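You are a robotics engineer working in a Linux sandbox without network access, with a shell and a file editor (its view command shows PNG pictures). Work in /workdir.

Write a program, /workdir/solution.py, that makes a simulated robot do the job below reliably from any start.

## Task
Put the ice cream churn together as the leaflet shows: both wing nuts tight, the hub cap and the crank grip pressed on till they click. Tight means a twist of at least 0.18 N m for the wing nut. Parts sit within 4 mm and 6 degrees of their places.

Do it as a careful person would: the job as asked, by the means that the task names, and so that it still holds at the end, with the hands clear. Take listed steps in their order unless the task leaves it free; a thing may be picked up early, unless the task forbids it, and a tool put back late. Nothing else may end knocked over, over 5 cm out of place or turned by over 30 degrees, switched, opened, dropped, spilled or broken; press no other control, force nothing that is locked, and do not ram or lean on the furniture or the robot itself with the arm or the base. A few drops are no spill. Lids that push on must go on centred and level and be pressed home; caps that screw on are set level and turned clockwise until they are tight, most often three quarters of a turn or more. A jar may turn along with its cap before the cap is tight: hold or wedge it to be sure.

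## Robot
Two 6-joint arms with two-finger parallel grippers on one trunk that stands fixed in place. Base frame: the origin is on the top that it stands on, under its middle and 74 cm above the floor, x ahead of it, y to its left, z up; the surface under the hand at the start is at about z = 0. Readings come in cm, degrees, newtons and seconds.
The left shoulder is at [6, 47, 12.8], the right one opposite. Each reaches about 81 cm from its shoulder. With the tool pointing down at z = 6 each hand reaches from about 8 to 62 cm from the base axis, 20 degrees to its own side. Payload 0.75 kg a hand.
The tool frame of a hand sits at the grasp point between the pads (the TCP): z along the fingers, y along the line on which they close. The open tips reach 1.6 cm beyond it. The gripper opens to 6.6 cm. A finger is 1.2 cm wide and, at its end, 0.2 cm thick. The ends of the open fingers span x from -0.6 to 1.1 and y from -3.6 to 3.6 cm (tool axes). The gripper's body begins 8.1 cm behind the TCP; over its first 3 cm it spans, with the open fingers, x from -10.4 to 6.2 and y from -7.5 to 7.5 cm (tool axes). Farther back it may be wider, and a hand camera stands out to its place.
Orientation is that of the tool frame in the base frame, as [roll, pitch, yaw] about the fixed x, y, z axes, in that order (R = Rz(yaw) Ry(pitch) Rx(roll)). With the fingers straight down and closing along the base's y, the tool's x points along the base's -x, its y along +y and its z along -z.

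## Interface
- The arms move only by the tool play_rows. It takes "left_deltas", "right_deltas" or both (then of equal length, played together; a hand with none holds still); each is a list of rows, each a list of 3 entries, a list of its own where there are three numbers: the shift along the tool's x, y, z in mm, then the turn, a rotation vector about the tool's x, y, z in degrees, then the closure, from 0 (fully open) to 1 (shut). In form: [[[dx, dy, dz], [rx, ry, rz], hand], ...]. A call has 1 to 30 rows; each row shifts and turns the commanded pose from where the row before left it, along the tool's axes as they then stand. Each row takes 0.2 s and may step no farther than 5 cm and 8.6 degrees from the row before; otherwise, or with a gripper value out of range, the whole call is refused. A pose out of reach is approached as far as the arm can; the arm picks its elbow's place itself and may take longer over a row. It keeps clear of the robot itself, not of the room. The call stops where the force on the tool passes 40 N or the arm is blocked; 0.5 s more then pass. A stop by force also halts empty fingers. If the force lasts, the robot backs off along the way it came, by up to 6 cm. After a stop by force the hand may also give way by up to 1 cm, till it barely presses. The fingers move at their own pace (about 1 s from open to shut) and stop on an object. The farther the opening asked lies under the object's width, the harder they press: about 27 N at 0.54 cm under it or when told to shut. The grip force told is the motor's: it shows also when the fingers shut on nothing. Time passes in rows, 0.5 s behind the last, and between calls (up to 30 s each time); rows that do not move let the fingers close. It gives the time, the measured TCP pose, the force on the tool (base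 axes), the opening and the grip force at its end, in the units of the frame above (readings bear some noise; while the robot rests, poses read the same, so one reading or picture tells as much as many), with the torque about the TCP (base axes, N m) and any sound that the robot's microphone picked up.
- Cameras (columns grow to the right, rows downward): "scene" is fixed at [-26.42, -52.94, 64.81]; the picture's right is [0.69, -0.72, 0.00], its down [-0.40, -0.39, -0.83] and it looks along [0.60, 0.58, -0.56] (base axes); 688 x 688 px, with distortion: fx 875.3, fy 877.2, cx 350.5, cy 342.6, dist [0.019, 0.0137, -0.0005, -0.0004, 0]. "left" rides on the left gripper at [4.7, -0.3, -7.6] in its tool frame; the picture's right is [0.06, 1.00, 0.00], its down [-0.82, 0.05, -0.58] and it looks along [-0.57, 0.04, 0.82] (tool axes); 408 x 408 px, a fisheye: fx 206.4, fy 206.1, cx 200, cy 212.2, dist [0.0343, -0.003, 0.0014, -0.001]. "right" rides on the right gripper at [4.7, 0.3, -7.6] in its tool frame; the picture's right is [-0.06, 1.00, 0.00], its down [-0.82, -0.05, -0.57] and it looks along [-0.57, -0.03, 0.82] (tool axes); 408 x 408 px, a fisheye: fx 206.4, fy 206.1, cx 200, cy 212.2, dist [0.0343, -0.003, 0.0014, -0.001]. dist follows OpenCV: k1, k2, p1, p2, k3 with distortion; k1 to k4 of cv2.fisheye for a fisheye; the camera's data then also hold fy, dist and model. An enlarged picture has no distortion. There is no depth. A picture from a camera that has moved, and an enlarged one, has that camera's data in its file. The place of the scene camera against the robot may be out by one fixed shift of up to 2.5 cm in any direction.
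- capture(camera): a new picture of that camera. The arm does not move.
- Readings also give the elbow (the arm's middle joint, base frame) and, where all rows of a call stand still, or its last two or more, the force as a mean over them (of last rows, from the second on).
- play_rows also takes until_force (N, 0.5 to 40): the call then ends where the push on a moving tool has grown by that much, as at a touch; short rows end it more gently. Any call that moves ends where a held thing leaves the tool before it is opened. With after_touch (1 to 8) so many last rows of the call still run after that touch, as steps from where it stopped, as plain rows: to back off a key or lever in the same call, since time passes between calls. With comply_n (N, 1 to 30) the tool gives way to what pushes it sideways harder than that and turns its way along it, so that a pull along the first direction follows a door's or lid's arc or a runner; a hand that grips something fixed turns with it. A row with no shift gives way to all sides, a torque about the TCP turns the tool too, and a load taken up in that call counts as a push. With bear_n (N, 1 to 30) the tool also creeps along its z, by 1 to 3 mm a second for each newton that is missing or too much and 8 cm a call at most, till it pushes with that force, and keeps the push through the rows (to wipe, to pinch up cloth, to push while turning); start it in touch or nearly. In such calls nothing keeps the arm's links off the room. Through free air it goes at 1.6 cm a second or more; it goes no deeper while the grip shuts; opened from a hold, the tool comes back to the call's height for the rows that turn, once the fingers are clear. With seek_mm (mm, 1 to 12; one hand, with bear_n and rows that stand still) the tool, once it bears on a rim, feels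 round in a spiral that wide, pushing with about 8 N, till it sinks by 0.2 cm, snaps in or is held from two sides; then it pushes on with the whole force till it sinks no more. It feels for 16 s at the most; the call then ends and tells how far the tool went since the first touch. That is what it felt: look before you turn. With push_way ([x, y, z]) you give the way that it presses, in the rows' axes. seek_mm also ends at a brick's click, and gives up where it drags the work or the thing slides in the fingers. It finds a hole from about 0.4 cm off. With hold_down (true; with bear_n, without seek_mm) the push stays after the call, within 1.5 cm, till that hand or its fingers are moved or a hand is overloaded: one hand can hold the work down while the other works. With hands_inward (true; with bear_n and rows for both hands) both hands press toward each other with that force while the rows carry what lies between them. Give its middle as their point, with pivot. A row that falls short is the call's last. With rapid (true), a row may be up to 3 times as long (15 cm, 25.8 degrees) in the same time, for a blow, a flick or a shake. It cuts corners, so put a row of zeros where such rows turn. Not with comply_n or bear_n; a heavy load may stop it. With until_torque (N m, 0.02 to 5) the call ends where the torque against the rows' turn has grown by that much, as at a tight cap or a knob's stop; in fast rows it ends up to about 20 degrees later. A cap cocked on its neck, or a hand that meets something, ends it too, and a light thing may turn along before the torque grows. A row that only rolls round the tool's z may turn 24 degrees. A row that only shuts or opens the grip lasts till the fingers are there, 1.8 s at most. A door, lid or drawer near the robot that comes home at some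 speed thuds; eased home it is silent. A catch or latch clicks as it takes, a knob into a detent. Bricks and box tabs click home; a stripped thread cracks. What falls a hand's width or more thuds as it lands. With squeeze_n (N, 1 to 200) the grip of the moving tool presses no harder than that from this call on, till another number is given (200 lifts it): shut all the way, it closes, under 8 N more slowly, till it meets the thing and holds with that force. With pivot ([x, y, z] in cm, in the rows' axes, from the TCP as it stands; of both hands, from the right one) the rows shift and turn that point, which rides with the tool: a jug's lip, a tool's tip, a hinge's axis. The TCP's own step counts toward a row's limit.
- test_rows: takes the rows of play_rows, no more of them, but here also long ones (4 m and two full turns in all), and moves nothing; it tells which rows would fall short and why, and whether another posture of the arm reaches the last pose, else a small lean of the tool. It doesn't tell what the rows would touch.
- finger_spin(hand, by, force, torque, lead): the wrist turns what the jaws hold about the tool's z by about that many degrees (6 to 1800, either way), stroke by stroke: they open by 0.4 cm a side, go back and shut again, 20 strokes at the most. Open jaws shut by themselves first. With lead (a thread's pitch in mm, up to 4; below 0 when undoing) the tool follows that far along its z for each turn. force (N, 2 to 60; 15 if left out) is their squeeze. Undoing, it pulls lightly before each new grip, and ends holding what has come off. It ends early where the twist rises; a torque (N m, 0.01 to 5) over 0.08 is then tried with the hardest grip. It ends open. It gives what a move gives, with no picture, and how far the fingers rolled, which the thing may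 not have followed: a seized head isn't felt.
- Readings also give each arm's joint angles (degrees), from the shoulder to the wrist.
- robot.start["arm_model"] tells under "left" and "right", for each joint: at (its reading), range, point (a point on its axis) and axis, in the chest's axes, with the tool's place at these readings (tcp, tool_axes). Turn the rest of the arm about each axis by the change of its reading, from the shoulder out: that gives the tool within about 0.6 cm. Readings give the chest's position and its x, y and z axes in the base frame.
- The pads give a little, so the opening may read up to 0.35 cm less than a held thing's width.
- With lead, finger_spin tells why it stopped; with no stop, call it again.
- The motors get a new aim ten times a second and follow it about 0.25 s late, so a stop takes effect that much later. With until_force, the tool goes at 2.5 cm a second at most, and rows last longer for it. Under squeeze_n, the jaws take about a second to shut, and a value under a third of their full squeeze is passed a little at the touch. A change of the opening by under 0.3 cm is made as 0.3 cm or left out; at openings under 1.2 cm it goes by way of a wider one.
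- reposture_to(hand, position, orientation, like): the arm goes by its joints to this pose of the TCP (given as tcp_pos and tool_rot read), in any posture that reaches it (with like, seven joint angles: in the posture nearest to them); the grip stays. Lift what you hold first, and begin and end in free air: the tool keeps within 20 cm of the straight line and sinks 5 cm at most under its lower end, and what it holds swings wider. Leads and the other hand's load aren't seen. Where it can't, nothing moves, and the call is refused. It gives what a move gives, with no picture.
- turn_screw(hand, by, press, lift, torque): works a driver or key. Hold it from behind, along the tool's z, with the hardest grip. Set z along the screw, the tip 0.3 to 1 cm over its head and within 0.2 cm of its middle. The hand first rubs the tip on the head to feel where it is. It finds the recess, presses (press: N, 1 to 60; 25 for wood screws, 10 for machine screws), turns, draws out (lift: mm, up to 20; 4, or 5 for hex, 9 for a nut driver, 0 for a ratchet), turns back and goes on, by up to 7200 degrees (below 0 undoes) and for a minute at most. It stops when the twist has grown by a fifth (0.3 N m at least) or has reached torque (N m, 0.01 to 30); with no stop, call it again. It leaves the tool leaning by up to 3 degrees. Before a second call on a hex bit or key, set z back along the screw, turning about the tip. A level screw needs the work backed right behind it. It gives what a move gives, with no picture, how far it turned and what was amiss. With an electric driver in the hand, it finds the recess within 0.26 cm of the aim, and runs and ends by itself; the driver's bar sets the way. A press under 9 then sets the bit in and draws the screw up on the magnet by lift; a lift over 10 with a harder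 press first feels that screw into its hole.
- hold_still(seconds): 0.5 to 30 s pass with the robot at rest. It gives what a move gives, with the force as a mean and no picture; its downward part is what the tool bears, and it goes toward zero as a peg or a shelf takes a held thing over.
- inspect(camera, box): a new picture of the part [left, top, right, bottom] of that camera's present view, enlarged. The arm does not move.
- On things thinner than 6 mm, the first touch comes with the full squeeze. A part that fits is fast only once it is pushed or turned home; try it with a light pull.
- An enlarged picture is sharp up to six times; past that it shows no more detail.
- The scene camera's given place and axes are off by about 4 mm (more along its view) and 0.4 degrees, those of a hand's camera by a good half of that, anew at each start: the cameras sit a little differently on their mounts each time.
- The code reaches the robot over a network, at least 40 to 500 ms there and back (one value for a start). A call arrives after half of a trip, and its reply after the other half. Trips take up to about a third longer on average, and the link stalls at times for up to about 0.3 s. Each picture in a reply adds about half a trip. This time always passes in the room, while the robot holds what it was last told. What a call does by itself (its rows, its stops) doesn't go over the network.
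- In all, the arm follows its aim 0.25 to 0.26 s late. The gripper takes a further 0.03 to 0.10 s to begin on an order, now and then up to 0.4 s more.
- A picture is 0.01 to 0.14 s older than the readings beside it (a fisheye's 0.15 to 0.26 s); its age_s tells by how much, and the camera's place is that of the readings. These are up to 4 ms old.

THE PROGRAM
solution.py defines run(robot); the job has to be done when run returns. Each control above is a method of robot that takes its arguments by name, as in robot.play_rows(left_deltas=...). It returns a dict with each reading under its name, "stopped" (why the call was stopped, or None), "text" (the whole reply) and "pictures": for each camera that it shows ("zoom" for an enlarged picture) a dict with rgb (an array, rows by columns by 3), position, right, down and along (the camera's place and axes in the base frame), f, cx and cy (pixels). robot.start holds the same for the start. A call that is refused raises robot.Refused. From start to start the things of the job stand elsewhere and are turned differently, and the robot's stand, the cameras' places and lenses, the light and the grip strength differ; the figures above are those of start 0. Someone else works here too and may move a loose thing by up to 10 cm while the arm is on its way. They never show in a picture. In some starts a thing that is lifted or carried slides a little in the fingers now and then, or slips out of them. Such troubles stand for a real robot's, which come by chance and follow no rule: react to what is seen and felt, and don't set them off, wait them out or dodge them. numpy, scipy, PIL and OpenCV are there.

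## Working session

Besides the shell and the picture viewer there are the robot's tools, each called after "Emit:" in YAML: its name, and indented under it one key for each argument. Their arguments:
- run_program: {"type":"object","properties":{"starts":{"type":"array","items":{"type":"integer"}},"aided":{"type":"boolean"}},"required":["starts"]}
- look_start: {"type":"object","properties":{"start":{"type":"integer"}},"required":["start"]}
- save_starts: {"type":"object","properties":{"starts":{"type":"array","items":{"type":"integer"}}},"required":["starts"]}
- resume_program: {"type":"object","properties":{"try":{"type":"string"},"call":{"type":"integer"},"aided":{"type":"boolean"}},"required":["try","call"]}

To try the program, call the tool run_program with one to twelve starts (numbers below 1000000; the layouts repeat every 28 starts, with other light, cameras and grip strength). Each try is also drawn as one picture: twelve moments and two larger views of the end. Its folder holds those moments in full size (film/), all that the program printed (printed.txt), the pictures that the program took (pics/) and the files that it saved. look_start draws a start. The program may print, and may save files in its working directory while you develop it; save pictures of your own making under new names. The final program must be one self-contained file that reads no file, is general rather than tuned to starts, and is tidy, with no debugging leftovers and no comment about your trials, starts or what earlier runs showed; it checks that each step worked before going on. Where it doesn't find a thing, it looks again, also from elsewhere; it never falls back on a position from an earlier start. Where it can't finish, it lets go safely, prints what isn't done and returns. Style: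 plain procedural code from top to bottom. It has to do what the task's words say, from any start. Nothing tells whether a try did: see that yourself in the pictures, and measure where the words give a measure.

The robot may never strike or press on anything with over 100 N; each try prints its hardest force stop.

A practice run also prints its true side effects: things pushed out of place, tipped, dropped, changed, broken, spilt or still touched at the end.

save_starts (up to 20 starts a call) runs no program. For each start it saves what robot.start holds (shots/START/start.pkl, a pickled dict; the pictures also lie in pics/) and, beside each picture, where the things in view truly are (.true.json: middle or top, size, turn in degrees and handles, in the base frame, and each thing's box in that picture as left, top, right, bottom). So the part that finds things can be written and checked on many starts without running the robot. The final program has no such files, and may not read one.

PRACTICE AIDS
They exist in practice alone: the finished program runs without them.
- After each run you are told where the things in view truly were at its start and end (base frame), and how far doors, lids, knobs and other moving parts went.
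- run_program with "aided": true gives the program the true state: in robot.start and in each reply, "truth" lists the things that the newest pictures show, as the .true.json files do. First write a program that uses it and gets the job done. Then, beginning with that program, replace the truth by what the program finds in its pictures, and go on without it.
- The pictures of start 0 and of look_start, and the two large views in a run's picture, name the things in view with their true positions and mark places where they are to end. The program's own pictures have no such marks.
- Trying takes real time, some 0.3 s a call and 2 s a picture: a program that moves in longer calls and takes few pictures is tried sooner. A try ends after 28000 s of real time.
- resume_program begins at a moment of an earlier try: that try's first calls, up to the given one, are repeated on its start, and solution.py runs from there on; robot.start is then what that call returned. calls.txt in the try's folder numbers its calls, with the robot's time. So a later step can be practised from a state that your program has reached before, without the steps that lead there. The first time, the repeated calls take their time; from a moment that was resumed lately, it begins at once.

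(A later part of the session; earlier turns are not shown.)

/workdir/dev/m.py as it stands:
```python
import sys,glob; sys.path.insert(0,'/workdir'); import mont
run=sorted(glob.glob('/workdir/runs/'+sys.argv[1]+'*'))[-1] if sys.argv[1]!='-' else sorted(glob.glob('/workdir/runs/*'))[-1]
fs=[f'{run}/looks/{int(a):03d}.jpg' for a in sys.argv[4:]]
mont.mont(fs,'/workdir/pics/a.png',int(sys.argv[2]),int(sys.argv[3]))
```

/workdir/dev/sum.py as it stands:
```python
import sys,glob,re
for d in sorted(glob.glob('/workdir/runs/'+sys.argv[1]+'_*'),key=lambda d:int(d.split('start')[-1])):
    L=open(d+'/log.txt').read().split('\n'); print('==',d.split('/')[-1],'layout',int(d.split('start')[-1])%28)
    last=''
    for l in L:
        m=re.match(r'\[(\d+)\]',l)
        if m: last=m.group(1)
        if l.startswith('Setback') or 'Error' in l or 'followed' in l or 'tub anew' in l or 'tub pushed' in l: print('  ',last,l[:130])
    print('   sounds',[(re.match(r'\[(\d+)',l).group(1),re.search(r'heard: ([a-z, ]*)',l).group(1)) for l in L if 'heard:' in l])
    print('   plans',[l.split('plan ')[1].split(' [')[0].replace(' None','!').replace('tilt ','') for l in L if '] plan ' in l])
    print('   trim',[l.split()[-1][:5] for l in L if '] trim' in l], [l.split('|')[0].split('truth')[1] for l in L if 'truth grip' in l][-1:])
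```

Emit:
run_program:
  starts: [63,67,68,69,70,71,72,73,74,75]
  aided: true

```text
start 63: the program ran to its end; ended at 954 s after 441 calls; force stops 0; side effects: ch can on the floor; picture: runs/040_start63/film.png
truly, at the start (base frame, cm): churn tub middle [14.2, 15.9, 8.8], turned -65.0 degrees; freezer can middle [19.5, 61.6, 5.8], turned -10.0 degrees; dasher middle [30.5, 32.0, 9.0], turned -43.0 degrees; can lid middle [29.6, 53.3, 1.2], turned 38.0 degrees; churn bridge middle [41.8, -3.1, 0.6], turned 115.0 degrees; brass bush middle [33.2, 62.8, 1.1], turned 179.0 degrees; churn crank middle [40.0, 34.1, 1.4], turned 52.0 degrees; wing nut middle [48.3, 19.3, 0.8], turned -159.0 degrees; wing nut middle [26.8, 41.7, 0.8], turned -93.0 degrees; hub cap middle [22.7, -14.9, 0.9], turned -157.0 degrees; crank grip middle [40.5, 16.0, 1.2], turned -51.0 degrees; square pump jar middle [39.8, -38.0, 5.3], turned -84.0 degrees; pump stand middle [32.3, -55.0, 1.5], turned -90.0 degrees; dosing cup middle [28.3, -36.0, 2.6], turned -90.0 degrees; pump barrel middle [39.8, -69.0, 6.1], turned -90.0 degrees; dasher block middle [41.8, 49.5, 1.2], turned -90.0 degrees
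truly, at the end (base frame, cm): churn tub middle [14.2, 15.9, 8.8], turned -65.0 degrees; dasher middle [30.5, 32.0, 9.0], turned -43.0 degrees; can lid middle [29.6, 53.3, 1.2], turned 38.0 degrees; churn bridge middle [41.8, -3.1, 0.6], turned 115.0 degrees; brass bush middle [33.2, 62.8, 1.1], turned 179.0 degrees; churn crank middle [40.0, 34.1, 1.4], turned 52.0 degrees; wing nut middle [48.3, 19.3, 0.8], turned -159.0 degrees; wing nut middle [26.8, 41.7, 0.8], turned -93.0 degrees; hub cap middle [22.7, -14.9, 0.9], turned -157.0 degrees; crank grip middle [40.5, 16.0, 1.2], turned -51.0 degrees; pump barrel middle [39.8, -69.0, 6.1], turned -90.0 degrees; pump stand middle [32.3, -55.0, 1.5], turned -90.0 degrees; pump plunger middle [39.8, -78.5, 6.0], turned -90.0 degrees; drying block middle [39.8, -76.0, 1.7], turned -90.0 degrees
Setback with the can: stopped in row 7 (left hand): the held thing left the tool; the commanded pose is now the measured one.
Setback with the can: the can is nowhere to be seen.
Setback with the can: the can is nowhere to be seen.
Setback with the can: the can is nowhere to be seen.
Setback with the can: the can is nowhere to be seen.
Setback with the can: the can is nowhere to be seen.
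Setback with the can: the can is nowhere to be seen.
Setback with the can: the can is nowhere to be seen.
Not done: can, dasher, lid, bridge, bush, first nut, second nut, crank, cap, grip.

start 67: the program ran to its end; ended at 1354 s after 954 calls; force stops 0; side effects: none; picture: runs/040_start67/film.png
truly, at the start (base frame, cm): churn tub middle [23.7, 21.4, 8.8], turned -18.0 degrees; freezer can middle [17.6, 59.7, 5.8], turned 4.0 degrees; dasher middle [40.0, 22.0, 9.0], turned -40.0 degrees; can lid middle [40.7, 33.8, 1.2], turned -116.0 degrees; churn bridge middle [17.5, -9.9, 0.6], turned -34.0 degrees; brass bush middle [17.7, 36.3, 1.1], turned 107.0 degrees; churn crank middle [46.7, -4.4, 1.4], turned -148.0 degrees; wing nut middle [37.4, -3.8, 0.8], turned -153.0 degrees; wing nut middle [45.5, 6.6, 0.8], turned 158.0 degrees; hub cap middle [33.3, -8.3, 0.9], turned 166.0 degrees; crank grip middle [11.1, 4.6, 1.2], turned -161.0 degrees; ice cream churn leaflet middle [62.7, 25.0, 13.3], turned -90.0 degrees; dasher block middle [41.8, 49.5, 1.2], turned -90.0 degrees; pump collar middle [37.8, -29.0, 1.7], turned -90.0 degrees; dosing cup middle [28.3, -36.0, 2.6], turned -90.0 degrees; square pump jar middle [39.8, -38.0, 5.3], turned -84.0 degrees
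truly, at the end (base frame, cm): churn tub middle [23.6, 21.4, 8.8], turned -18.0 degrees; freezer can middle [23.7, 21.4, 7.6], turned -95.0 degrees; can lid middle [23.7, 21.4, 14.0], turned -147.0 degrees; churn bridge middle [23.6, 21.5, 16.2], turned -17.0 degrees; brass bush middle [23.7, 21.4, 16.8], turned 93.0 degrees; churn crank middle [21.4, 22.2, 19.1], turned 162.0 degrees; wing nut middle [15.8, 23.9, 17.8], turned 104.0 degrees; hub cap middle [23.7, 21.5, 20.1], turned 172.0 degrees; crank grip middle [18.8, 23.0, 20.5], turned 128.0 degrees; pump barrel middle [39.8, -69.0, 6.1], turned -90.0 degrees; pump stand middle [32.3, -55.0, 1.5], turned -90.0 degrees; pump plunger middle [39.8, -78.5, 6.0], turned -90.0 degrees; drying block middle [39.8, -76.0, 1.7], turned -90.0 degrees
Setback with the can: stopped in row 5 (left hand): the held thing left the tool; the commanded pose is now the measured one.
The churn is together.

start 68: the program ran to its end; ended at 1655 s after 1007 calls; force stops 0; side effects: none; picture: runs/040_start68/film.png
truly, at the start (base frame, cm): churn tub middle [18.1, -0.9, 8.8], turned -16.0 degrees; freezer can middle [44.1, 10.3, 5.8], turned -179.0 degrees; dasher middle [14.7, 28.7, 9.0], turned -5.0 degrees; can lid middle [31.4, 21.1, 1.2], turned -120.0 degrees; churn bridge middle [35.1, -25.4, 0.6], turned -106.0 degrees; brass bush middle [34.3, 12.6, 1.1], turned 160.0 degrees; churn crank middle [25.5, -25.8, 1.4], turned -52.0 degrees; wing nut middle [14.0, -25.0, 0.8], turned 114.0 degrees; wing nut middle [16.9, -39.9, 0.8], turned 20.0 degrees; hub cap middle [41.1, -9.8, 0.9], turned 173.0 degrees; crank grip middle [43.3, -4.8, 1.2], turned -147.0 degrees; pump collar middle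 [37.8, -54.0, 1.7], turned -90.0 degrees; dasher block middle [41.8, 24.5, 1.2], turned -90.0 degrees; ice cream churn leaflet middle [60.7, 0.8, 13.3], turned -90.0 degrees; square pump jar middle [39.8, -63.0, 5.3], turned -84.0 degrees; dosing cup middle [28.3, -61.0, 2.6], turned -90.0 degrees
truly, at the end (base frame, cm): churn tub middle [18.1, -0.9, 8.8], turned -16.0 degrees; freezer can middle [18.1, -0.8, 7.6], turned 141.0 degrees; dasher middle [18.1, -0.8, 11.2], turned -16.0 degrees; can lid middle [18.1, -0.9, 13.9], turned -149.0 degrees; churn bridge middle [18.2, -0.9, 16.2], turned -16.0 degrees; brass bush middle [18.2, -0.8, 16.8], turned 138.0 degrees; churn crank middle [20.6, -1.5, 19.1], turned -16.0 degrees; wing nut middle [26.0, -3.2, 17.8], turned 15.0 degrees; wing nut middle [10.3, 1.4, 17.8], turned -14.0 degrees; hub cap middle [18.3, -0.9, 20.2], turned -169.0 degrees; crank grip middle [23.2, -2.2, 20.5], turned -179.0 degrees; dosing cup middle [28.3, -61.0, 2.6], turned -90.0 degrees; pump stand middle [32.3, -80.0, 1.5], turned -90.0 degrees; square pump jar middle [39.8, -63.0, 5.3], turned -84.0 degrees; pump collar middle [37.8, -54.0, 1.7], turned -90.0 degrees; pump barrel middle [39.8, -94.0, 6.1], turned -90.0 degrees
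The churn is together.

start 69: the program ran to its end; ended at 1522 s after 1128 calls; force stops 0; side effects: none; picture: runs/040_start69/film.png
truly, at the start (base frame, cm): churn tub middle [34.5, -0.7, 8.8], turned 174.0 degrees; freezer can middle [24.4, 39.9, 5.8], turned 51.0 degrees; dasher middle [22.7, 16.7, 9.0], turned -146.0 degrees; can lid middle [31.5, 16.5, 1.2], turned -108.0 degrees; churn bridge middle [29.1, -42.5, 0.6], turned 162.0 degrees; brass bush middle [28.2, 26.8, 1.1], turned -10.0 degrees; churn crank middle [41.3, -20.2, 1.4], turned 124.0 degrees; wing nut middle [36.2, -11.8, 0.8], turned 171.0 degrees; wing nut middle [19.6, -3.9, 0.8], turned -144.0 degrees; hub cap middle [17.0, -12.5, 0.9], turned 99.0 degrees; crank grip middle [12.0, -26.1, 1.2], turned -151.0 degrees; dasher block middle [41.8, 24.5, 1.2], turned -90.0 degrees; pump collar middle [37.8, -54.0, 1.7], turned -90.0 degrees; ice cream churn leaflet middle [62.7, 0.0, 13.3], turned -90.0 degrees; dosing cup middle [28.3, -61.0, 2.6], turned -90.0 degrees; square pump jar middle [39.8, -63.0, 5.3], turned -84.0 degrees
truly, at the end (base frame, cm): churn tub middle [34.5, -0.9, 8.8], turned 174.0 degrees; freezer can middle [34.6, -0.9, 7.6], turned 17.0 degrees; can lid middle [34.6, -0.9, 14.0], turned -149.0 degrees; churn bridge middle [34.5, -0.9, 16.2], turned -6.0 degrees; brass bush middle [34.5, -0.9, 16.8], turned -72.0 degrees; churn crank middle [32.1, -0.7, 19.1], turned 173.0 degrees; wing nut middle [26.3, -0.1, 17.8], turned 134.0 degrees; wing nut middle [42.6, -1.7, 17.8], turned 133.0 degrees; hub cap middle [34.5, -1.0, 20.1], turned 92.0 degrees; crank grip middle [29.4, -0.3, 20.5], turned -50.0 degrees; dosing cup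 middle [28.3, -61.0, 2.6], turned -90.0 degrees; pump stand middle [32.3, -80.0, 1.5], turned -90.0 degrees; square pump jar middle [39.8, -63.0, 5.3], turned -84.0 degrees; pump collar middle [37.8, -54.0, 1.7], turned -90.0 degrees; pump barrel middle [39.8, -94.0, 6.1], turned -90.0 degrees
Setback with the crank: stopped in row 8 (right hand): the held thing left the tool; the commanded pose is now the measured one.
The churn is together.

start 70: the program ran to its end; ended at 1578 s after 1019 calls; force stops 0; side effects: none; picture: runs/040_start70/film.png
truly, at the start (base frame, cm): churn tub middle [17.8, -5.9, 8.8], turned -153.0 degrees; freezer can middle [31.2, 16.9, 5.8], turned -148.0 degrees; dasher middle [29.7, 32.6, 9.0], turned 44.0 degrees; can lid middle [34.8, -16.8, 1.2], turned 47.0 degrees; churn bridge middle [48.3, -4.6, 0.6], turned -91.0 degrees; brass bush middle [17.3, 7.7, 1.1], turned -112.0 degrees; churn crank middle [30.3, -35.1, 1.4], turned 51.0 degrees; wing nut middle [43.1, -26.8, 0.8], turned 95.0 degrees; wing nut middle [38.6, -2.0, 0.8], turned 116.0 degrees; hub cap middle [23.5, -22.6, 0.9], turned -135.0 degrees; crank grip middle [60.7, -27.7, 1.2], turned -148.0 degrees; dasher block middle [41.8, 19.5, 1.2], turned -90.0 degrees; ice cream churn leaflet middle [62.0, -0.5, 13.3], turned -89.0 degrees; pump collar middle [37.8, -59.0, 1.7], turned -90.0 degrees; square pump jar middle [39.8, -68.0, 5.3], turned -84.0 degrees; dosing cup middle [28.3, -66.0, 2.6], turned -90.0 degrees
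truly, at the end (base frame, cm): churn tub middle [17.8, -5.9, 8.8], turned -153.0 degrees; freezer can middle [17.5, -5.2, 8.1], turned 170.0 degrees; dasher middle [7.8, -21.6, 9.0], turned -45.0 degrees; can lid middle [34.8, -16.8, 1.2], turned 47.0 degrees; churn bridge middle [48.3, -4.6, 0.6], turned -91.0 degrees; brass bush middle [17.3, 7.7, 1.1], turned -112.0 degrees; churn crank middle [30.3, -35.1, 1.4], turned 51.0 degrees; wing nut middle [43.1, -26.8, 0.8], turned 95.0 degrees; wing nut middle [38.6, -2.0, 0.8], turned 116.0 degrees; hub cap middle [23.5, -22.6, 0.9], turned -135.0 degrees; crank grip middle [60.7, -27.7, 1.2], turned -148.0 degrees; dosing cup middle [28.3, -66.0, 2.6], turned -90.0 degrees; pump stand middle [32.3, -85.0, 1.5], turned -90.0 degrees; square pump jar middle [39.8, -68.0, 5.3], turned -84.0 degrees; pump collar middle [37.8, -59.0, 1.7], turned -90.0 degrees; pump barrel middle [39.8, -99.0, 6.1], turned -90.0 degrees
Setback with the dasher: the dasher does not go in.
Setback with the dasher: the dasher is not as it was.
Setback with the dasher: the left arm does not reach there.
Setback with the dasher: the dasher does not go in.
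Setback with the dasher: stopped in row 7 (left hand): the held thing left the tool; the commanded pose is now the measured one.
Setback with the dasher: the dasher does not go in.
Setback with the dasher: the dasher does not go in.
Setback with the dasher: the dasher does not go in.
Not done: dasher, lid, bridge, bush, first nut, second nut, crank, cap, grip.

start 71: the program ran to its end; ended at 1294 s after 968 calls; force stops 0; side effects: none; picture: runs/040_start71/film.png
truly, at the start (base frame, cm): churn tub middle [27.0, 3.3, 8.8], turned -90.0 degrees; freezer can middle [11.2, 9.8, 5.8], turned 7.0 degrees; dasher middle [45.5, 35.4, 9.0], turned -167.0 degrees; can lid middle [21.0, 34.8, 1.2], turned 106.0 degrees; churn bridge middle [30.1, -39.3, 0.6], turned 162.0 degrees; brass bush middle [42.5, 9.2, 1.1], turned 167.0 degrees; churn crank middle [11.4, -15.1, 1.4], turned -74.0 degrees; wing nut middle [37.1, 8.0, 0.8], turned 62.0 degrees; wing nut middle [31.9, -17.7, 0.8], turned 17.0 degrees; hub cap middle [40.6, -1.1, 0.9], turned 48.0 degrees; crank grip middle [23.3, -14.2, 1.2], turned -118.0 degrees; dasher block middle [36.8, 24.5, 1.2], turned -90.0 degrees; pump collar middle [32.8, -54.0, 1.7], turned -90.0 degrees; ice cream churn leaflet middle [57.7, 0.0, 13.3], turned -90.0 degrees; square pump jar middle [34.8, -63.0, 5.3], turned -84.0 degrees; dosing cup middle [23.3, -61.0, 2.6], turned -90.0 degrees
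truly, at the end (base frame, cm): churn tub middle [26.9, 3.3, 8.8], turned -90.0 degrees; freezer can middle [26.9, 3.4, 7.6], turned 37.0 degrees; can lid middle [26.9, 3.4, 13.9], turned 92.0 degrees; churn bridge middle [26.9, 3.3, 16.2], turned -90.0 degrees; brass bush middle [26.9, 3.3, 16.8], turned 128.0 degrees; churn crank middle [26.9, 0.9, 19.1], turned -89.0 degrees; wing nut middle [26.9, 11.5, 17.8], turned 136.0 degrees; wing nut middle [27.0, -4.9, 17.8], turned 66.0 degrees; hub cap middle [26.8, 3.3, 20.1], turned 24.0 degrees; crank grip middle [26.9, -1.8, 20.5], turned 77.0 degrees; dosing cup middle [23.3, -61.0, 2.6], turned -90.0 degrees; pump stand middle [27.3, -80.0, 1.5], turned -90.0 degrees; square pump jar middle [34.8, -63.0, 5.3], turned -84.0 degrees; pump collar middle [32.8, -54.0, 1.7], turned -90.0 degrees; pump barrel middle [34.8, -94.0, 6.1], turned -90.0 degrees
Setback with the bridge: the bridge is not as it was.
The churn is together.

start 72: the program ran to its end; ended at 1598 s after 980 calls; force stops 0; side effects: none; picture: runs/040_start72/film.png
truly, at the start (base frame, cm): churn tub middle [24.5, 6.7, 8.8], turned -1.0 degrees; freezer can middle [29.6, 20.7, 5.8], turned 97.0 degrees; dasher middle [38.3, 10.1, 9.0], turned -74.0 degrees; can lid middle [25.6, 31.8, 1.2], turned 107.0 degrees; churn bridge middle [44.0, -30.6, 0.6], turned -49.0 degrees; brass bush middle [45.3, 8.5, 1.1], turned 12.0 degrees; churn crank middle [32.8, -10.7, 1.4], turned -35.0 degrees; wing nut middle [24.8, -14.9, 0.8], turned -124.0 degrees; wing nut middle [49.5, 3.3, 0.8], turned 70.0 degrees; hub cap middle [19.4, -34.2, 0.9], turned -36.0 degrees; crank grip middle [46.2, -15.0, 1.2], turned 12.0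 degrees; dasher block middle [41.8, 29.5, 1.2], turned -90.0 degrees; ice cream churn leaflet middle [62.7, 5.0, 13.3], turned -90.0 degrees; pump collar middle [37.8, -49.0, 1.7], turned -90.0 degrees; dosing cup middle [28.3, -56.0, 2.6], turned -90.0 degrees; square pump jar middle [39.8, -58.0, 5.3], turned -84.0 degrees
truly, at the end (base frame, cm): churn tub middle [24.5, 6.6, 8.8], turned 0.0 degrees; freezer can middle [24.5, 6.6, 7.6], turned 75.0 degrees; can lid middle [24.6, 6.6, 14.0], turned 87.0 degrees; churn bridge middle [24.6, 6.6, 16.2], turned 180.0 degrees; brass bush middle [24.6, 6.6, 16.8], turned -21.0 degrees; churn crank middle [22.2, 6.6, 19.2], turned 178.0 degrees; wing nut middle [16.3, 6.6, 17.8], turned 180.0 degrees; wing nut middle [32.7, 6.6, 17.8], turned 25.0 degrees; hub cap middle [24.6, 6.6, 20.1], turned 111.0 degrees; crank grip middle [19.5, 6.7, 20.5], turned -39.0 degrees; pump stand middle [32.3, -75.0, 1.5], turned -90.0 degrees; dosing cup middle [28.3, -56.0, 2.6], turned -90.0 degrees; square pump jar middle [39.8, -58.0, 5.3], turned -84.0 degrees; pump barrel middle [39.8, -89.0, 6.1], turned -90.0 degrees; pump collar middle [37.8, -49.0, 1.7], turned -90.0 degrees
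The churn is together.

start 73: the program ran to its end; ended at 1432 s after 992 calls; force stops 0; side effects: none; picture: runs/040_start73/film.png
truly, at the start (base frame, cm): churn tub middle [25.6, -0.2, 8.8], turned -88.0 degrees; freezer can middle [17.7, 31.2, 5.8], turned 102.0 degrees; dasher middle [27.3, 24.2, 9.0], turned -156.0 degrees; can lid middle [39.5, 9.4, 1.2], turned 119.0 degrees; churn bridge middle [30.6, -23.0, 0.6], turned 64.0 degrees; brass bush middle [12.4, 18.0, 1.1], turned 153.0 degrees; churn crank middle [40.0, 1.1, 1.4], turned -15.0 degrees; wing nut middle [22.9, 14.0, 0.8], turned 173.0 degrees; wing nut middle [10.4, -0.1, 0.8], turned -164.0 degrees; hub cap middle [7.2, -24.7, 0.9], turned -47.0 degrees; crank grip middle [36.7, -6.8, 1.2], turned -33.0 degrees; dasher block middle [36.8, 24.5, 1.2], turned -90.0 degrees; ice cream churn leaflet middle [56.9, 3.9, 13.3], turned -87.0 degrees
truly, at the end (base frame, cm): churn tub middle [25.7, -0.3, 8.8], turned -90.0 degrees; freezer can middle [25.7, -0.2, 7.6], turned 76.0 degrees; dasher middle [25.8, -0.2, 11.2], turned 178.0 degrees; can lid middle [25.8, -0.2, 14.1], turned 106.0 degrees; churn bridge middle [25.7, -0.3, 16.2], turned 90.0 degrees; brass bush middle [25.7, -0.2, 16.8], turned 154.0 degrees; churn crank middle [25.8, -2.6, 19.1], turned -90.0 degrees; wing nut middle [25.7, 7.9, 17.8], turned 76.0 degrees; wing nut middle [25.7, -8.5, 17.8], turned -43.0 degrees; hub cap middle [25.8, -0.1, 20.2], turned -69.0 degrees; crank grip middle [25.8, -5.3, 20.5], turned -136.0 degrees; dosing cup middle [23.3, -61.0, 2.6], turned -90.0 degrees; pump stand middle [27.3, -80.0, 1.5], turned -90.0 degrees; square pump jar middle [34.8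, -63.0, 5.3], turned -84.0 degrees; pump collar middle [32.8, -54.0, 1.7], turned -90.0 degrees; pump barrel middle [34.8, -94.0, 6.1], turned -90.0 degrees
The churn is together.

start 74: the program ran to its end; ended at 1730 s after 1154 calls; force stops 0; side effects: none; picture: runs/040_start74/film.png
truly, at the start (base frame, cm): churn tub middle [20.8, 3.2, 8.8], turned -169.0 degrees; freezer can middle [29.7, 42.8, 5.8], turned 148.0 degrees; dasher middle [38.5, 10.5, 9.0], turned 13.0 degrees; can lid middle [11.7, 27.6, 1.2], turned 3.0 degrees; churn bridge middle [44.0, -11.6, 0.6], turned 76.0 degrees; brass bush middle [20.2, 26.7, 1.1], turned 66.0 degrees; churn crank middle [50.6, -26.7, 1.4], turned 36.0 degrees; wing nut middle [20.2, -9.5, 0.8], turned 156.0 degrees; wing nut middle [23.2, -36.9, 0.8], turned 175.0 degrees; hub cap middle [28.6, -16.2, 0.9], turned 45.0 degrees; crank grip middle [13.0, -12.6, 1.2], turned 150.0 degrees; dasher block middle [41.8, 29.5, 1.2], turned -90.0 degrees; pump collar middle [37.8, -49.0, 1.7], turned -90.0 degrees; dosing cup middle [28.3, -56.0, 2.6], turned -90.0 degrees; square pump jar middle [39.8, -58.0, 5.3], turned -84.0 degrees
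truly, at the end (base frame, cm): churn tub middle [20.9, 3.2, 8.8], turned -169.0 degrees; freezer can middle [20.8, 3.2, 7.6], turned 118.0 degrees; can lid middle [20.9, 3.3, 14.0], turned 1.0 degrees; churn bridge middle [21.0, 3.3, 16.2], turned 11.0 degrees; brass bush middle [21.0, 3.2, 16.8], turned 53.0 degrees; churn crank middle [23.3, 3.8, 19.1], turned 14.0 degrees; wing nut middle [12.9, 1.6, 17.8], turned 90.0 degrees; wing nut middle [28.9, 4.9, 17.8], turned 87.0 degrees; hub cap middle [21.0, 3.2, 20.2], turned 45.0 degrees; crank grip middle [26.0, 4.4, 20.5], turned -166.0 degrees; pump stand middle [32.3, -75.0, 1.5], turned -90.0 degrees; dosing cup middle [28.3, -56.0, 2.6], turned -90.0 degrees; pump barrel middle [39.8, -89.0, 6.1], turned -90.0 degrees; square pump jar middle [39.8, -58.0, 5.3], turned -84.0 degrees; pump collar middle [37.8, -49.0, 1.7], turned -90.0 degrees
Setback with the can: the can is not as it was.
Setback with the first nut: the fingers missed the first nut.
Setback with the first nut: the first nut cannot be set down as it is held.
Setback with the first nut: the first nut is not as it was.
The churn is together.

start 75: the program ran to its end; ended at 1463 s after 1006 calls; force stops 0; side effects: none; picture: runs/040_start75/film.png
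truly, at the start (base frame, cm): churn tub middle [31.3, 15.0, 8.8], turned -90.0 degrees; freezer can middle [44.8, 22.0, 5.8], turned 145.0 degrees; dasher middle [8.2, 25.4, 9.0], turned 43.0 degrees; can lid middle [26.3, 35.6, 1.2], turned -102.0 degrees; churn bridge middle [41.5, -15.6, 0.6], turned 176.0 degrees; brass bush middle [42.3, 9.3, 1.1], turned 53.0 degrees; churn crank middle [9.7, -6.7, 1.4], turned -66.0 degrees; wing nut middle [38.2, 2.2, 0.8], turned 88.0 degrees; wing nut middle [24.3, 1.4, 0.8], turned 59.0 degrees; hub cap middle [34.1, -5.4, 0.9], turned 70.0 degrees; crank grip middle [9.0, 4.3, 1.2], turned 19.0 degrees; dasher block middle [41.8, 39.5, 1.2], turned -90.0 degrees; ice cream churn leaflet middle [61.9, 11.7, 13.3], turned -91.0 degrees; pump collar middle [37.8, -39.0, 1.7], turned -90.0 degrees
truly, at the end (base frame, cm): churn tub middle [31.3, 15.0, 8.8], turned -90.0 degrees; freezer can middle [31.3, 14.9, 7.6], turned 129.0 degrees; can lid middle [31.3, 14.9, 14.0], turned -127.0 degrees; churn bridge middle [31.2, 15.0, 16.2], turned -90.0 degrees; brass bush middle [31.2, 15.0, 16.8], turned 29.0 degrees; churn crank middle [31.2, 17.4, 19.1], turned 92.0 degrees; wing nut middle [31.3, 23.2, 17.8], turned 45.0 degrees; wing nut middle [31.3, 6.8, 17.8], turned 100.0 degrees; hub cap middle [31.2, 15.0, 20.1], turned 78.0 degrees; crank grip middle [31.1, 20.1, 20.5], turned 96.0 degrees; pump stand middle [32.3, -65.0, 1.5], turned -90.0 degrees; pump barrel middle [39.8, -79.0, 6.1], turned -90.0 degrees; dosing cup middle [28.3, -46.0, 2.6], turned -90.0 degrees; drying block middle [39.8, -86.0, 1.7], turned -90.0 degrees; square pump jar middle [39.8, -48.0, 5.3], turned -84.0 degrees
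The churn is together.
```

```bash
cd /workdir; python dev/sum.py 040
```

```text
== 040_start63 layout 7
   99 Setback with the can: stopped in row 7 (left hand): the held thing left the tool; the commanded pose is now the measured one.
   150 Setback with the can: the can is nowhere to be seen.
   201 Setback with the can: the can is nowhere to be seen.
   248 Setback with the can: the can is nowhere to be seen.
   295 Setback with the can: the can is nowhere to be seen.
   344 Setback with the can: the can is nowhere to be seen.
   392 Setback with the can: the can is nowhere to be seen.
   440 Setback with the can: the can is nowhere to be seen.
   sounds [('101', 'thud')]
   plans ['can left 10!']
   trim [] [' grip [40.5, 16.0, 1.2] yaw -51.0 tilt 85 ']
== 040_start67 layout 11
   169 Setback with the can: stopped in row 5 (left hand): the held thing left the tool; the commanded pose is now the measured one.
   sounds [('876', 'snap'), ('946', 'snap')]
   plans ['can left 10!', 'dasher left 10!', 'lid left 0!', 'bridge left 10!', 'bush left -10!', 'first nut left -54!', 'second nut left -54!', 'crank right 20', 'crank left 0!', 'cap left 28!', 'grip left 52!']
   trim ['0.018'] [' grip [18.8, 23.0, 20.5] yaw 128.0 tilt 2 ']
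== 040_start68 layout 12
   sounds [('896', 'snap'), ('998', 'snap')]
   plans ['can left 10!', 'dasher left 20!', 'lid left 10!', 'bridge right 0!', 'bush left 10!', 'first nut right 52!', 'second nut right -118', 'second nut right 80', 'second nut right 10!', 'crank right 10!', 'cap right 10!', 'grip right 100', 'grip right 60!']
   trim ['0.765'] [' grip [23.2, -2.2, 20.5] yaw -179.0 tilt 4 ']
== 040_start69 layout 13
   823 Setback with the crank: stopped in row 8 (right hand): the held thing left the tool; the commanded pose is now the measured one.
   835 [835]   crank followed crank 0.4849404968151536
   836 [836]   crank followed crank 0.39624329250088297
   842 [842]   crank followed crank 0.5078891998335043
   843 [843]   crank followed crank 0.3676120954269907
   850 [850]   crank followed crank 0.2738601058125456
   851 [851]   crank followed crank 0.18372570285277687
   857 [857]   crank followed crank 0.27124206325273564
   858 [858]   crank followed crank 0.27955629121730485
   sounds [('984', 'snap'), ('1062', 'pop, snap'), ('1094', 'snap')]
   plans ['can left 20!', 'dasher left 28!', 'lid left 20!', 'bridge right -30!', 'bush left 20!', 'first nut right 52!', 'second nut right 118', 'second nut right 80', 'second nut right 10!', 'crank right 20!', 'crank right 20!', 'cap left 20!', 'grip right 52!']
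   trim ['-7.07', '-1.62'] [' grip [29.4, -0.3, 20.5] yaw -50.0 tilt 3 ']
== 040_start70 layout 14
   266 Setback with the dasher: the dasher does not go in.
   300 Setback with the dasher: the dasher is not as it was.
   381 Setback with the dasher: the left arm does not reach there.
   511 Setback with the dasher: the dasher does not go in.
   551 Setback with the dasher: stopped in row 7 (left hand): the held thing left the tool; the commanded pose is now the measured one.
   769 Setback with the dasher: the dasher does not go in.
   872 Setback with the dasher: the dasher does not go in.
   996 Setback with the dasher: the dasher does not go in.
   sounds []
   plans ['can left 20!', 'dasher left 28!', 'dasher left 28!', 'dasher left 45!', 'dasher left 36!', 'dasher left 28!', 'dasher right -80', 'dasher right -38!', 'dasher right 20!', 'dasher right 28!']
   trim [] [' grip [60.7, -27.7, 1.2] yaw -148.0 tilt 85 ']
== 040_start71 layout 15
   227 Setback with the bridge: the bridge is not as it was.
   sounds [('849', 'snap'), ('959', 'snap')]
   plans ['can left 10!', 'dasher left 20!', 'lid left 0!', 'bridge right 20!', 'bridge right 20!', 'bush left 10!', 'first nut left 80', 'first nut left 10!', 'second nut right -45!', 'crank left 10!', 'cap right 20!', 'grip right 110', 'grip left -45!']
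   trim ['0.204'] [' grip [26.9, -1.8, 20.5] yaw 77.0 tilt 3 ']
== 040_start72 layout 16
   sounds [('831', 'snap'), ('920', 'pop'), ('921', 'snap'), ('950', 'snap')]
   plans ['can left 10!', 'dasher left 10!', 'lid left 0!', 'bridge right 45!', 'bush left 10!', 'first nut right -45!', 'second nut left 110', 'second nut left 80', 'second nut left 10!', 'crank right 28!', 'cap right 28!', 'grip right 52!']
   trim ['-2.88', '-1.59'] [' grip [19.5, 6.7, 20.5] yaw -39.0 tilt 2 ']
== 040_start73 layout 17
   297 [297]   tub pushed 0.5538337466426845 0.6532316528944404
   318 [318]   tub pushed 0.5728746786238772 0.7351697794527691
   942 [942]   crank followed grip 0
   943 [943]   crank followed grip 0.6300025096297416
   sounds [('821', 'snap'), ('927', 'snap, pop'), ('928', 'snap')]
   plans ['can left 10!', 'dasher left 20!', 'lid left 10!', 'bridge right 10!', 'bush left 10!', 'first nut left -45!', 'second nut right 135', 'second nut right 80', 'second nut right 10!', 'crank right 20!', 'cap right 10!', 'grip right 118', 'grip right 52!']
   trim ['-3.86', '-0.10'] [' grip [25.8, -5.3, 20.5] yaw -136.0 tilt 3 ']
== 040_start74 layout 18
   80 Setback with the can: the can is not as it was.
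   397 Setback with the first nut: the fingers missed the first nut.
   448 Setback with the first nut: the first nut cannot be set down as it is held.
   472 Setback with the first nut: the first nut is not as it was.
   sounds [('1022', 'snap'), ('1098', 'snap, pop'), ('1125', 'snap')]
   plans ['can left 10!', 'can left 0!', 'dasher left 20!', 'lid left 0!', 'bridge right 20!', 'bush left 0!', 'first nut right 110', 'first nut right 80', 'first nut right 80', 'first nut right 118', 'first nut right 80', 'first nut right 10!', 'second nut right 52!', 'crank right 20!', 'cap right 20!', 'grip right 60!']
   trim ['7.550', '2.100'] [' grip [26.0, 4.4, 20.5] yaw -166.0 tilt 3 ']
== 040_start75 layout 19
   sounds [('863', 'snap'), ('967', 'pop'), ('968', 'snap'), ('996', 'snap')]
   plans ['can left 10!', 'dasher left 10!', 'lid left 0!', 'bridge right 45!', 'bush left 0!', 'first nut right -45!', 'second nut left 90', 'second nut left 80', 'second nut left 10!', 'crank left 20!', 'cap left 10!', 'grip left 110', 'grip left 52!']
   trim ['2.232'] [' grip [31.1, 20.1, 20.5] yaw 96.0 tilt 3 ']
```

```bash
cd /workdir; grep -v -E "recognise" runs/040_start63/log.txt | awk '/checkpoint survey/{f=1} f' | cut -c1-170 | head -24;  grep -v -E "recognise|  pic" runs/040_start67/log.txt | awk '/checkpoint survey/{f=1} f' | cut -c1-170 | head -14; grep -v -E "recognise" runs/040_start70/log.txt | awk '/checkpoint survey/{f=1} f' | cut -c1-170 | head -70
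```

```text
[83] == checkpoint survey sim 182 s, real 163 s
[83] plan can left tilt 10 None
[88]   pic 41 left camera f206 block 0.78 can 0.56
[88]   pic 42 left camera f719 can 0.74
[88]   pic 43 scene f5228 can 0.73
[92]   pic 44 left camera f206 can 0.58 block 0.76
[92]   pic 45 left camera f611 can 0.74
[99] play_rows stopped: stopped in row 7 (left hand): the held thing left the tool; the commanded pose is now the measured one ['stopped in row 7 (left hand): the held th
Setback with the can: stopped in row 7 (left hand): the held thing left the tool; the commanded pose is now the measured one.
[101] play_rows stopped: None ['heard: thud'] {}
[104]   pic 46 scene f871 tub 0.77 bridge 0.83 block 0.77 crank 0.78
[107]   pic 47 left camera f206 tub 0.59 block 0.76 crank 0.71
[110]   pic 48 left camera f206 block 0.77 crank 0.78
[113]   pic 49 left camera f206 tub 0.76 block 0.78 bridge 0.77
[114]   pic 50
[117]   pic 51 left camera f206 tub 0.61 block 0.80 bridge 0.81 crank 0.79
[120]   pic 52 left camera f206 tub 0.77 bridge 0.75 block 0.72 crank 0.70
[125]   pic 53 right camera f206 tub 0.71 bridge 0.68
[131]   pic 54 left camera f206 bridge 0.81 block 0.78 crank 0.74
[137]   pic 55 right camera f206 tub 0.67 bridge 0.55 block 0.78 crank 0.58
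[140]   pic 56 right camera f206 bridge 0.77
[143]   pic 57 right camera f206 tub 0.68 bridge 0.58
[146]   pic 58 right camera f206 bridge 0.75
[147]   pic 59
[135] == checkpoint survey sim 236 s, real 250 s
[135] plan can left tilt 10 None
[162]    lined [-0.13 -0.07 -0.01]
[163]    sink 7.75 [-0.04 -0.04 -0.09] -0.02
[164]    sink 7.15 [-0.05 -0.02  0.07] -0.17
[165]    sink 6.55 [-0.04 -0.01  0.05] -0.1
[166]    sink 5.95 [-0.02 -0.03  0.02] 0.43
[167]    sink 5.35 [-0.05 -0.04  0.  ] -0.06
[168]    sink 4.75 [-0.03 -0.07  0.03] 0.22
[169] play_rows stopped: stopped in row 5 (left hand): the held thing left the tool; the commanded pose is now the measured one ['stopped in row 5 (left hand): the held t
Setback with the can: stopped in row 5 (left hand): the held thing left the tool; the commanded pose is now the measured one.
[180]   seated? can [-0.01  0.05  0.01] lean 0.2 turn -0.3
[180] == checkpoint can done sim 290 s, real 296 s
[180]    truth can [23.7, 21.4, 7.6] yaw -95.0 tilt 0 | belief-truth [0.03 0.03 0.01] yaw -64 tilt 0.5
[88] == checkpoint survey sim 152 s, real 163 s
[88] plan can left tilt 20 None
[94]   pic 53 left camera f206 tub 0.66 block 0.77 bridge 0.77 can 0.65
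[94]   pic 54 left camera f682 block 0.80 can 0.76
[94]   pic 55 scene f3952 can 0.68
[98]   pic 56 left camera f206 block 0.77 tub 0.66 can 0.64 bridge 0.78
[98]   pic 57 left camera f575 block 0.81 can 0.76 bridge 0.82
[107]   pic 58 left camera f206 can 0.69
[107]   pic 59 left camera f449 can 0.79
[107]   pic 60 scene f3949 can 0.71
[108]   pic 61 scene f2621 tub 0.70
[112]   pic 62 scene f2621 tub 0.70
[115]   pic 63 left camera f206 tub 0.73 bridge 0.79 can 0.73
[115]   pic 64 left camera f711 tub 0.53 can 0.76
[115]   pic 65 scene f3977 tub 0.59 can 0.77
[117]   pic 66 scene f2621 tub 0.71
[120]   pic 67 left camera f206 tub 0.74 bridge 0.79 can 0.72
[120]   pic 68 left camera f711 tub 0.51 can 0.74
[120]   pic 69 scene f3941 tub 0.59 can 0.75
[123]    lined [0.04 0.02 0.01]
[124]    sink 7.75 [ 0.03 -0.07  0.06] 0.09
[125]    sink 7.15 [ 0.01 -0.    0.31] -0.1
[126]    felt round 7.459075305272224 -> 6.760373089682611
[127]    sink 6.16 [ 0.06  0.01 -0.03] -0.12
[128]    sink 5.56 [0.05 0.05 0.01] -0.54
[129]    sink 4.96 [-0.    0.05 -0.2 ] -0.6
[130]    sink 4.36 [ 0.01  0.05 -0.1 ] 0.22
[131]    sink 3.76 [ 0.02 -0.    0.22] 0.17
[132]    sink 3.16 [0.03 0.04 0.14] 0.16
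[133]    sink 2.56 [0.01 0.02 0.2 ] 0.01
[134]    sink 1.96 [-0.   -0.    0.24] 0.01
[135]    sink 1.36 [0.01 0.05 0.17] -0.32
[136]    sink 0.76 [0.03 0.04 0.16] 0.21
[137]    sink 0.16 [0.03 0.01 0.22] -0.02
[138]    sink -0.05 [0.02 0.05 0.18] 0.89
[138]   stopped at 0.12530119178153393
[138]    truth can [17.7, -5.9, 7.6] yaw 180.0 tilt 0 | belief-truth [0.14 0.04 0.13] yaw -78 tilt 0.6
[142]   pic 70 scene f2621 tub 0.71
[145]   pic 71 left camera f206 tub 0.76 bridge 0.79 can 0.71 crank 0.63
[145]   pic 72 left camera f669 can 0.83
[145]   pic 73 scene f3949 tub 0.60 can 0.81
[145]   seated? can [-0.11 -0.04  0.1 ] lean 0.0 turn -0.1
[145] == checkpoint can on sim 221 s, real 224 s
[145] == checkpoint can done sim 221 s, real 224 s
[145]    truth can [17.7, -5.9, 7.6] yaw 180.0 tilt 0 | belief-truth [0.05 0.1  0.1 ] yaw -78 tilt 0.4
[145] plan dasher left tilt 28 None
[150]   pic 74 left camera f206 dasher 0.64 block 0.78 tub 0.63 bridge 0.69
[150]   pic 75 left camera f702 dasher 0.58 block 0.72
[150]   pic 76 scene f3955 block 0.72 dasher 0.67
[154]   pic 77 left camera f206 dasher 0.64 block 0.77 tub 0.60
[154]   pic 78 left camera f585 dasher 0.57 block 0.77 bridge 0.82
[164]   pic 79 left camera f206 dasher 0.38
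[164]   pic 80 left camera f461 
[164]   pic 81 scene f3969 dasher 0.38
[165]   pic 82 scene f2621 tub 0.72
[170]   pic 83 scene f2621 tub 0.66
[173]   pic 84 left camera f206 tub 0.60 bridge 0.79 can 0.32 dasher 0.30
[173]   pic 85 left camera f666 can 0.12
[173]   pic 86 scene f3941 tub 0.56 can 0.12
[177]   pic 87 scene f2621 tub 0.70
[180]   pic 88 left camera f206 tub 0.59 bridge 0.78 can 0.27 dasher 0.38
[180]   pic 89 left camera f665 can 0.08
[180]   pic 90 scene f3977 tub 0.60 can 0.19
[183]    lined [-0.14  0.08  0.18]
[187]    lined [-0.05  0.09  0.12]
[188]    sink 10.95 [-0.03 -0.17  0.4 ] 16.76
[189]    felt round 11.346276483792785 -> 11.0640708701318
[190]    sink 10.46 [-0.17  0.24  0.6 ] 11.84
[191]    felt round 11.06392709438469 -> 10.944016716301073
[191]   stopped at 10.944016716301073
```

View /workdir/runs/040_start63/film.png

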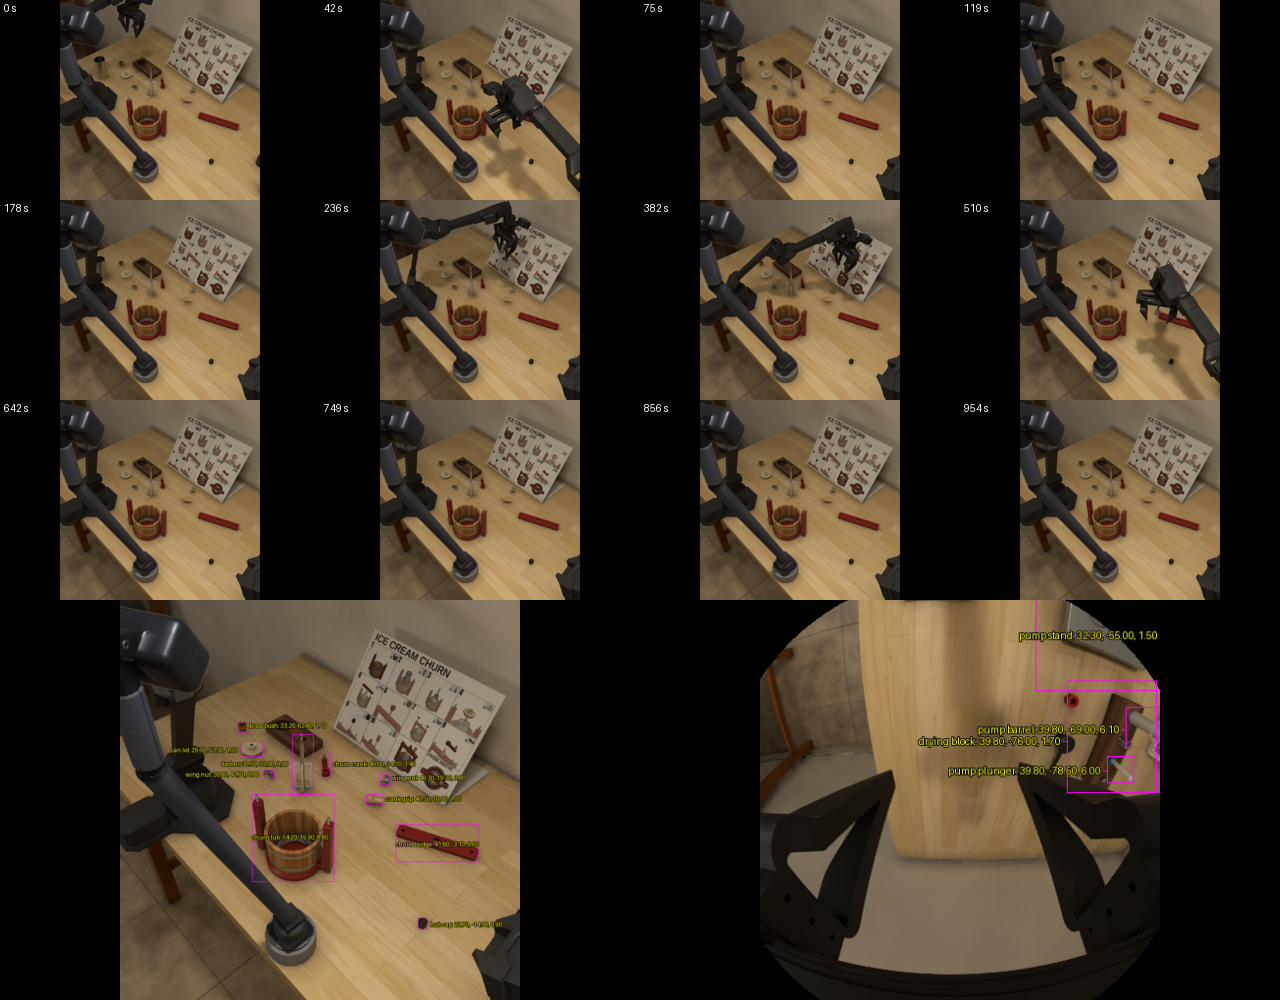

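```bash
cd /workdir; python dev/m.py 040_start70 3 500 78 79 81 84 85 86; sed -n '152,166p' runs/040_start70/calls.txt | tr '\n' ';'; sed -n '90,102p' runs/040_start63/calls.txt | tr '\n' ';'; ls runs/040_start63 runs/040_start63/film
```

```text
152 232.4 s play_rows;153 232.5 s capture;154 232.7 s inspect;155 233.9 s play_rows;156 235.3 s play_rows;157 236.6 s play_rows;158 237.8 s play_rows;159 239.0 s play_rows;160 240.3 s play_rows;161 242.3 s play_rows;162 242.4 s capture;163 242.6 s inspect;164 242.8 s inspect;165 243.3 s inspect;166 248.2 s play_rows;90 192.4 s play_rows;91 192.7 s capture;92 193.1 s inspect;93 194.3 s play_rows;94 195.9 s play_rows;95 197.3 s play_rows;96 198.6 s play_rows;97 200.0 s play_rows;98 201.7 s play_rows;99 204.0 s play_rows;100 204.9 s play_rows;101 206.3 s play_rows;102 208.1 s play_rows;runs/040_start63:
calls.txt
ck_end.pkl
ck_survey.pkl
film
film.png
log.txt
looks
pics
printed.txt
solution.py

runs/040_start63/film:
00_0s.png
01_42s.png
02_75s.png
03_119s.png
04_178s.png
05_236s.png
06_382s.png
07_510s.png
08_642s.png
09_749s.png
10_856s.png
11_954s.png
```

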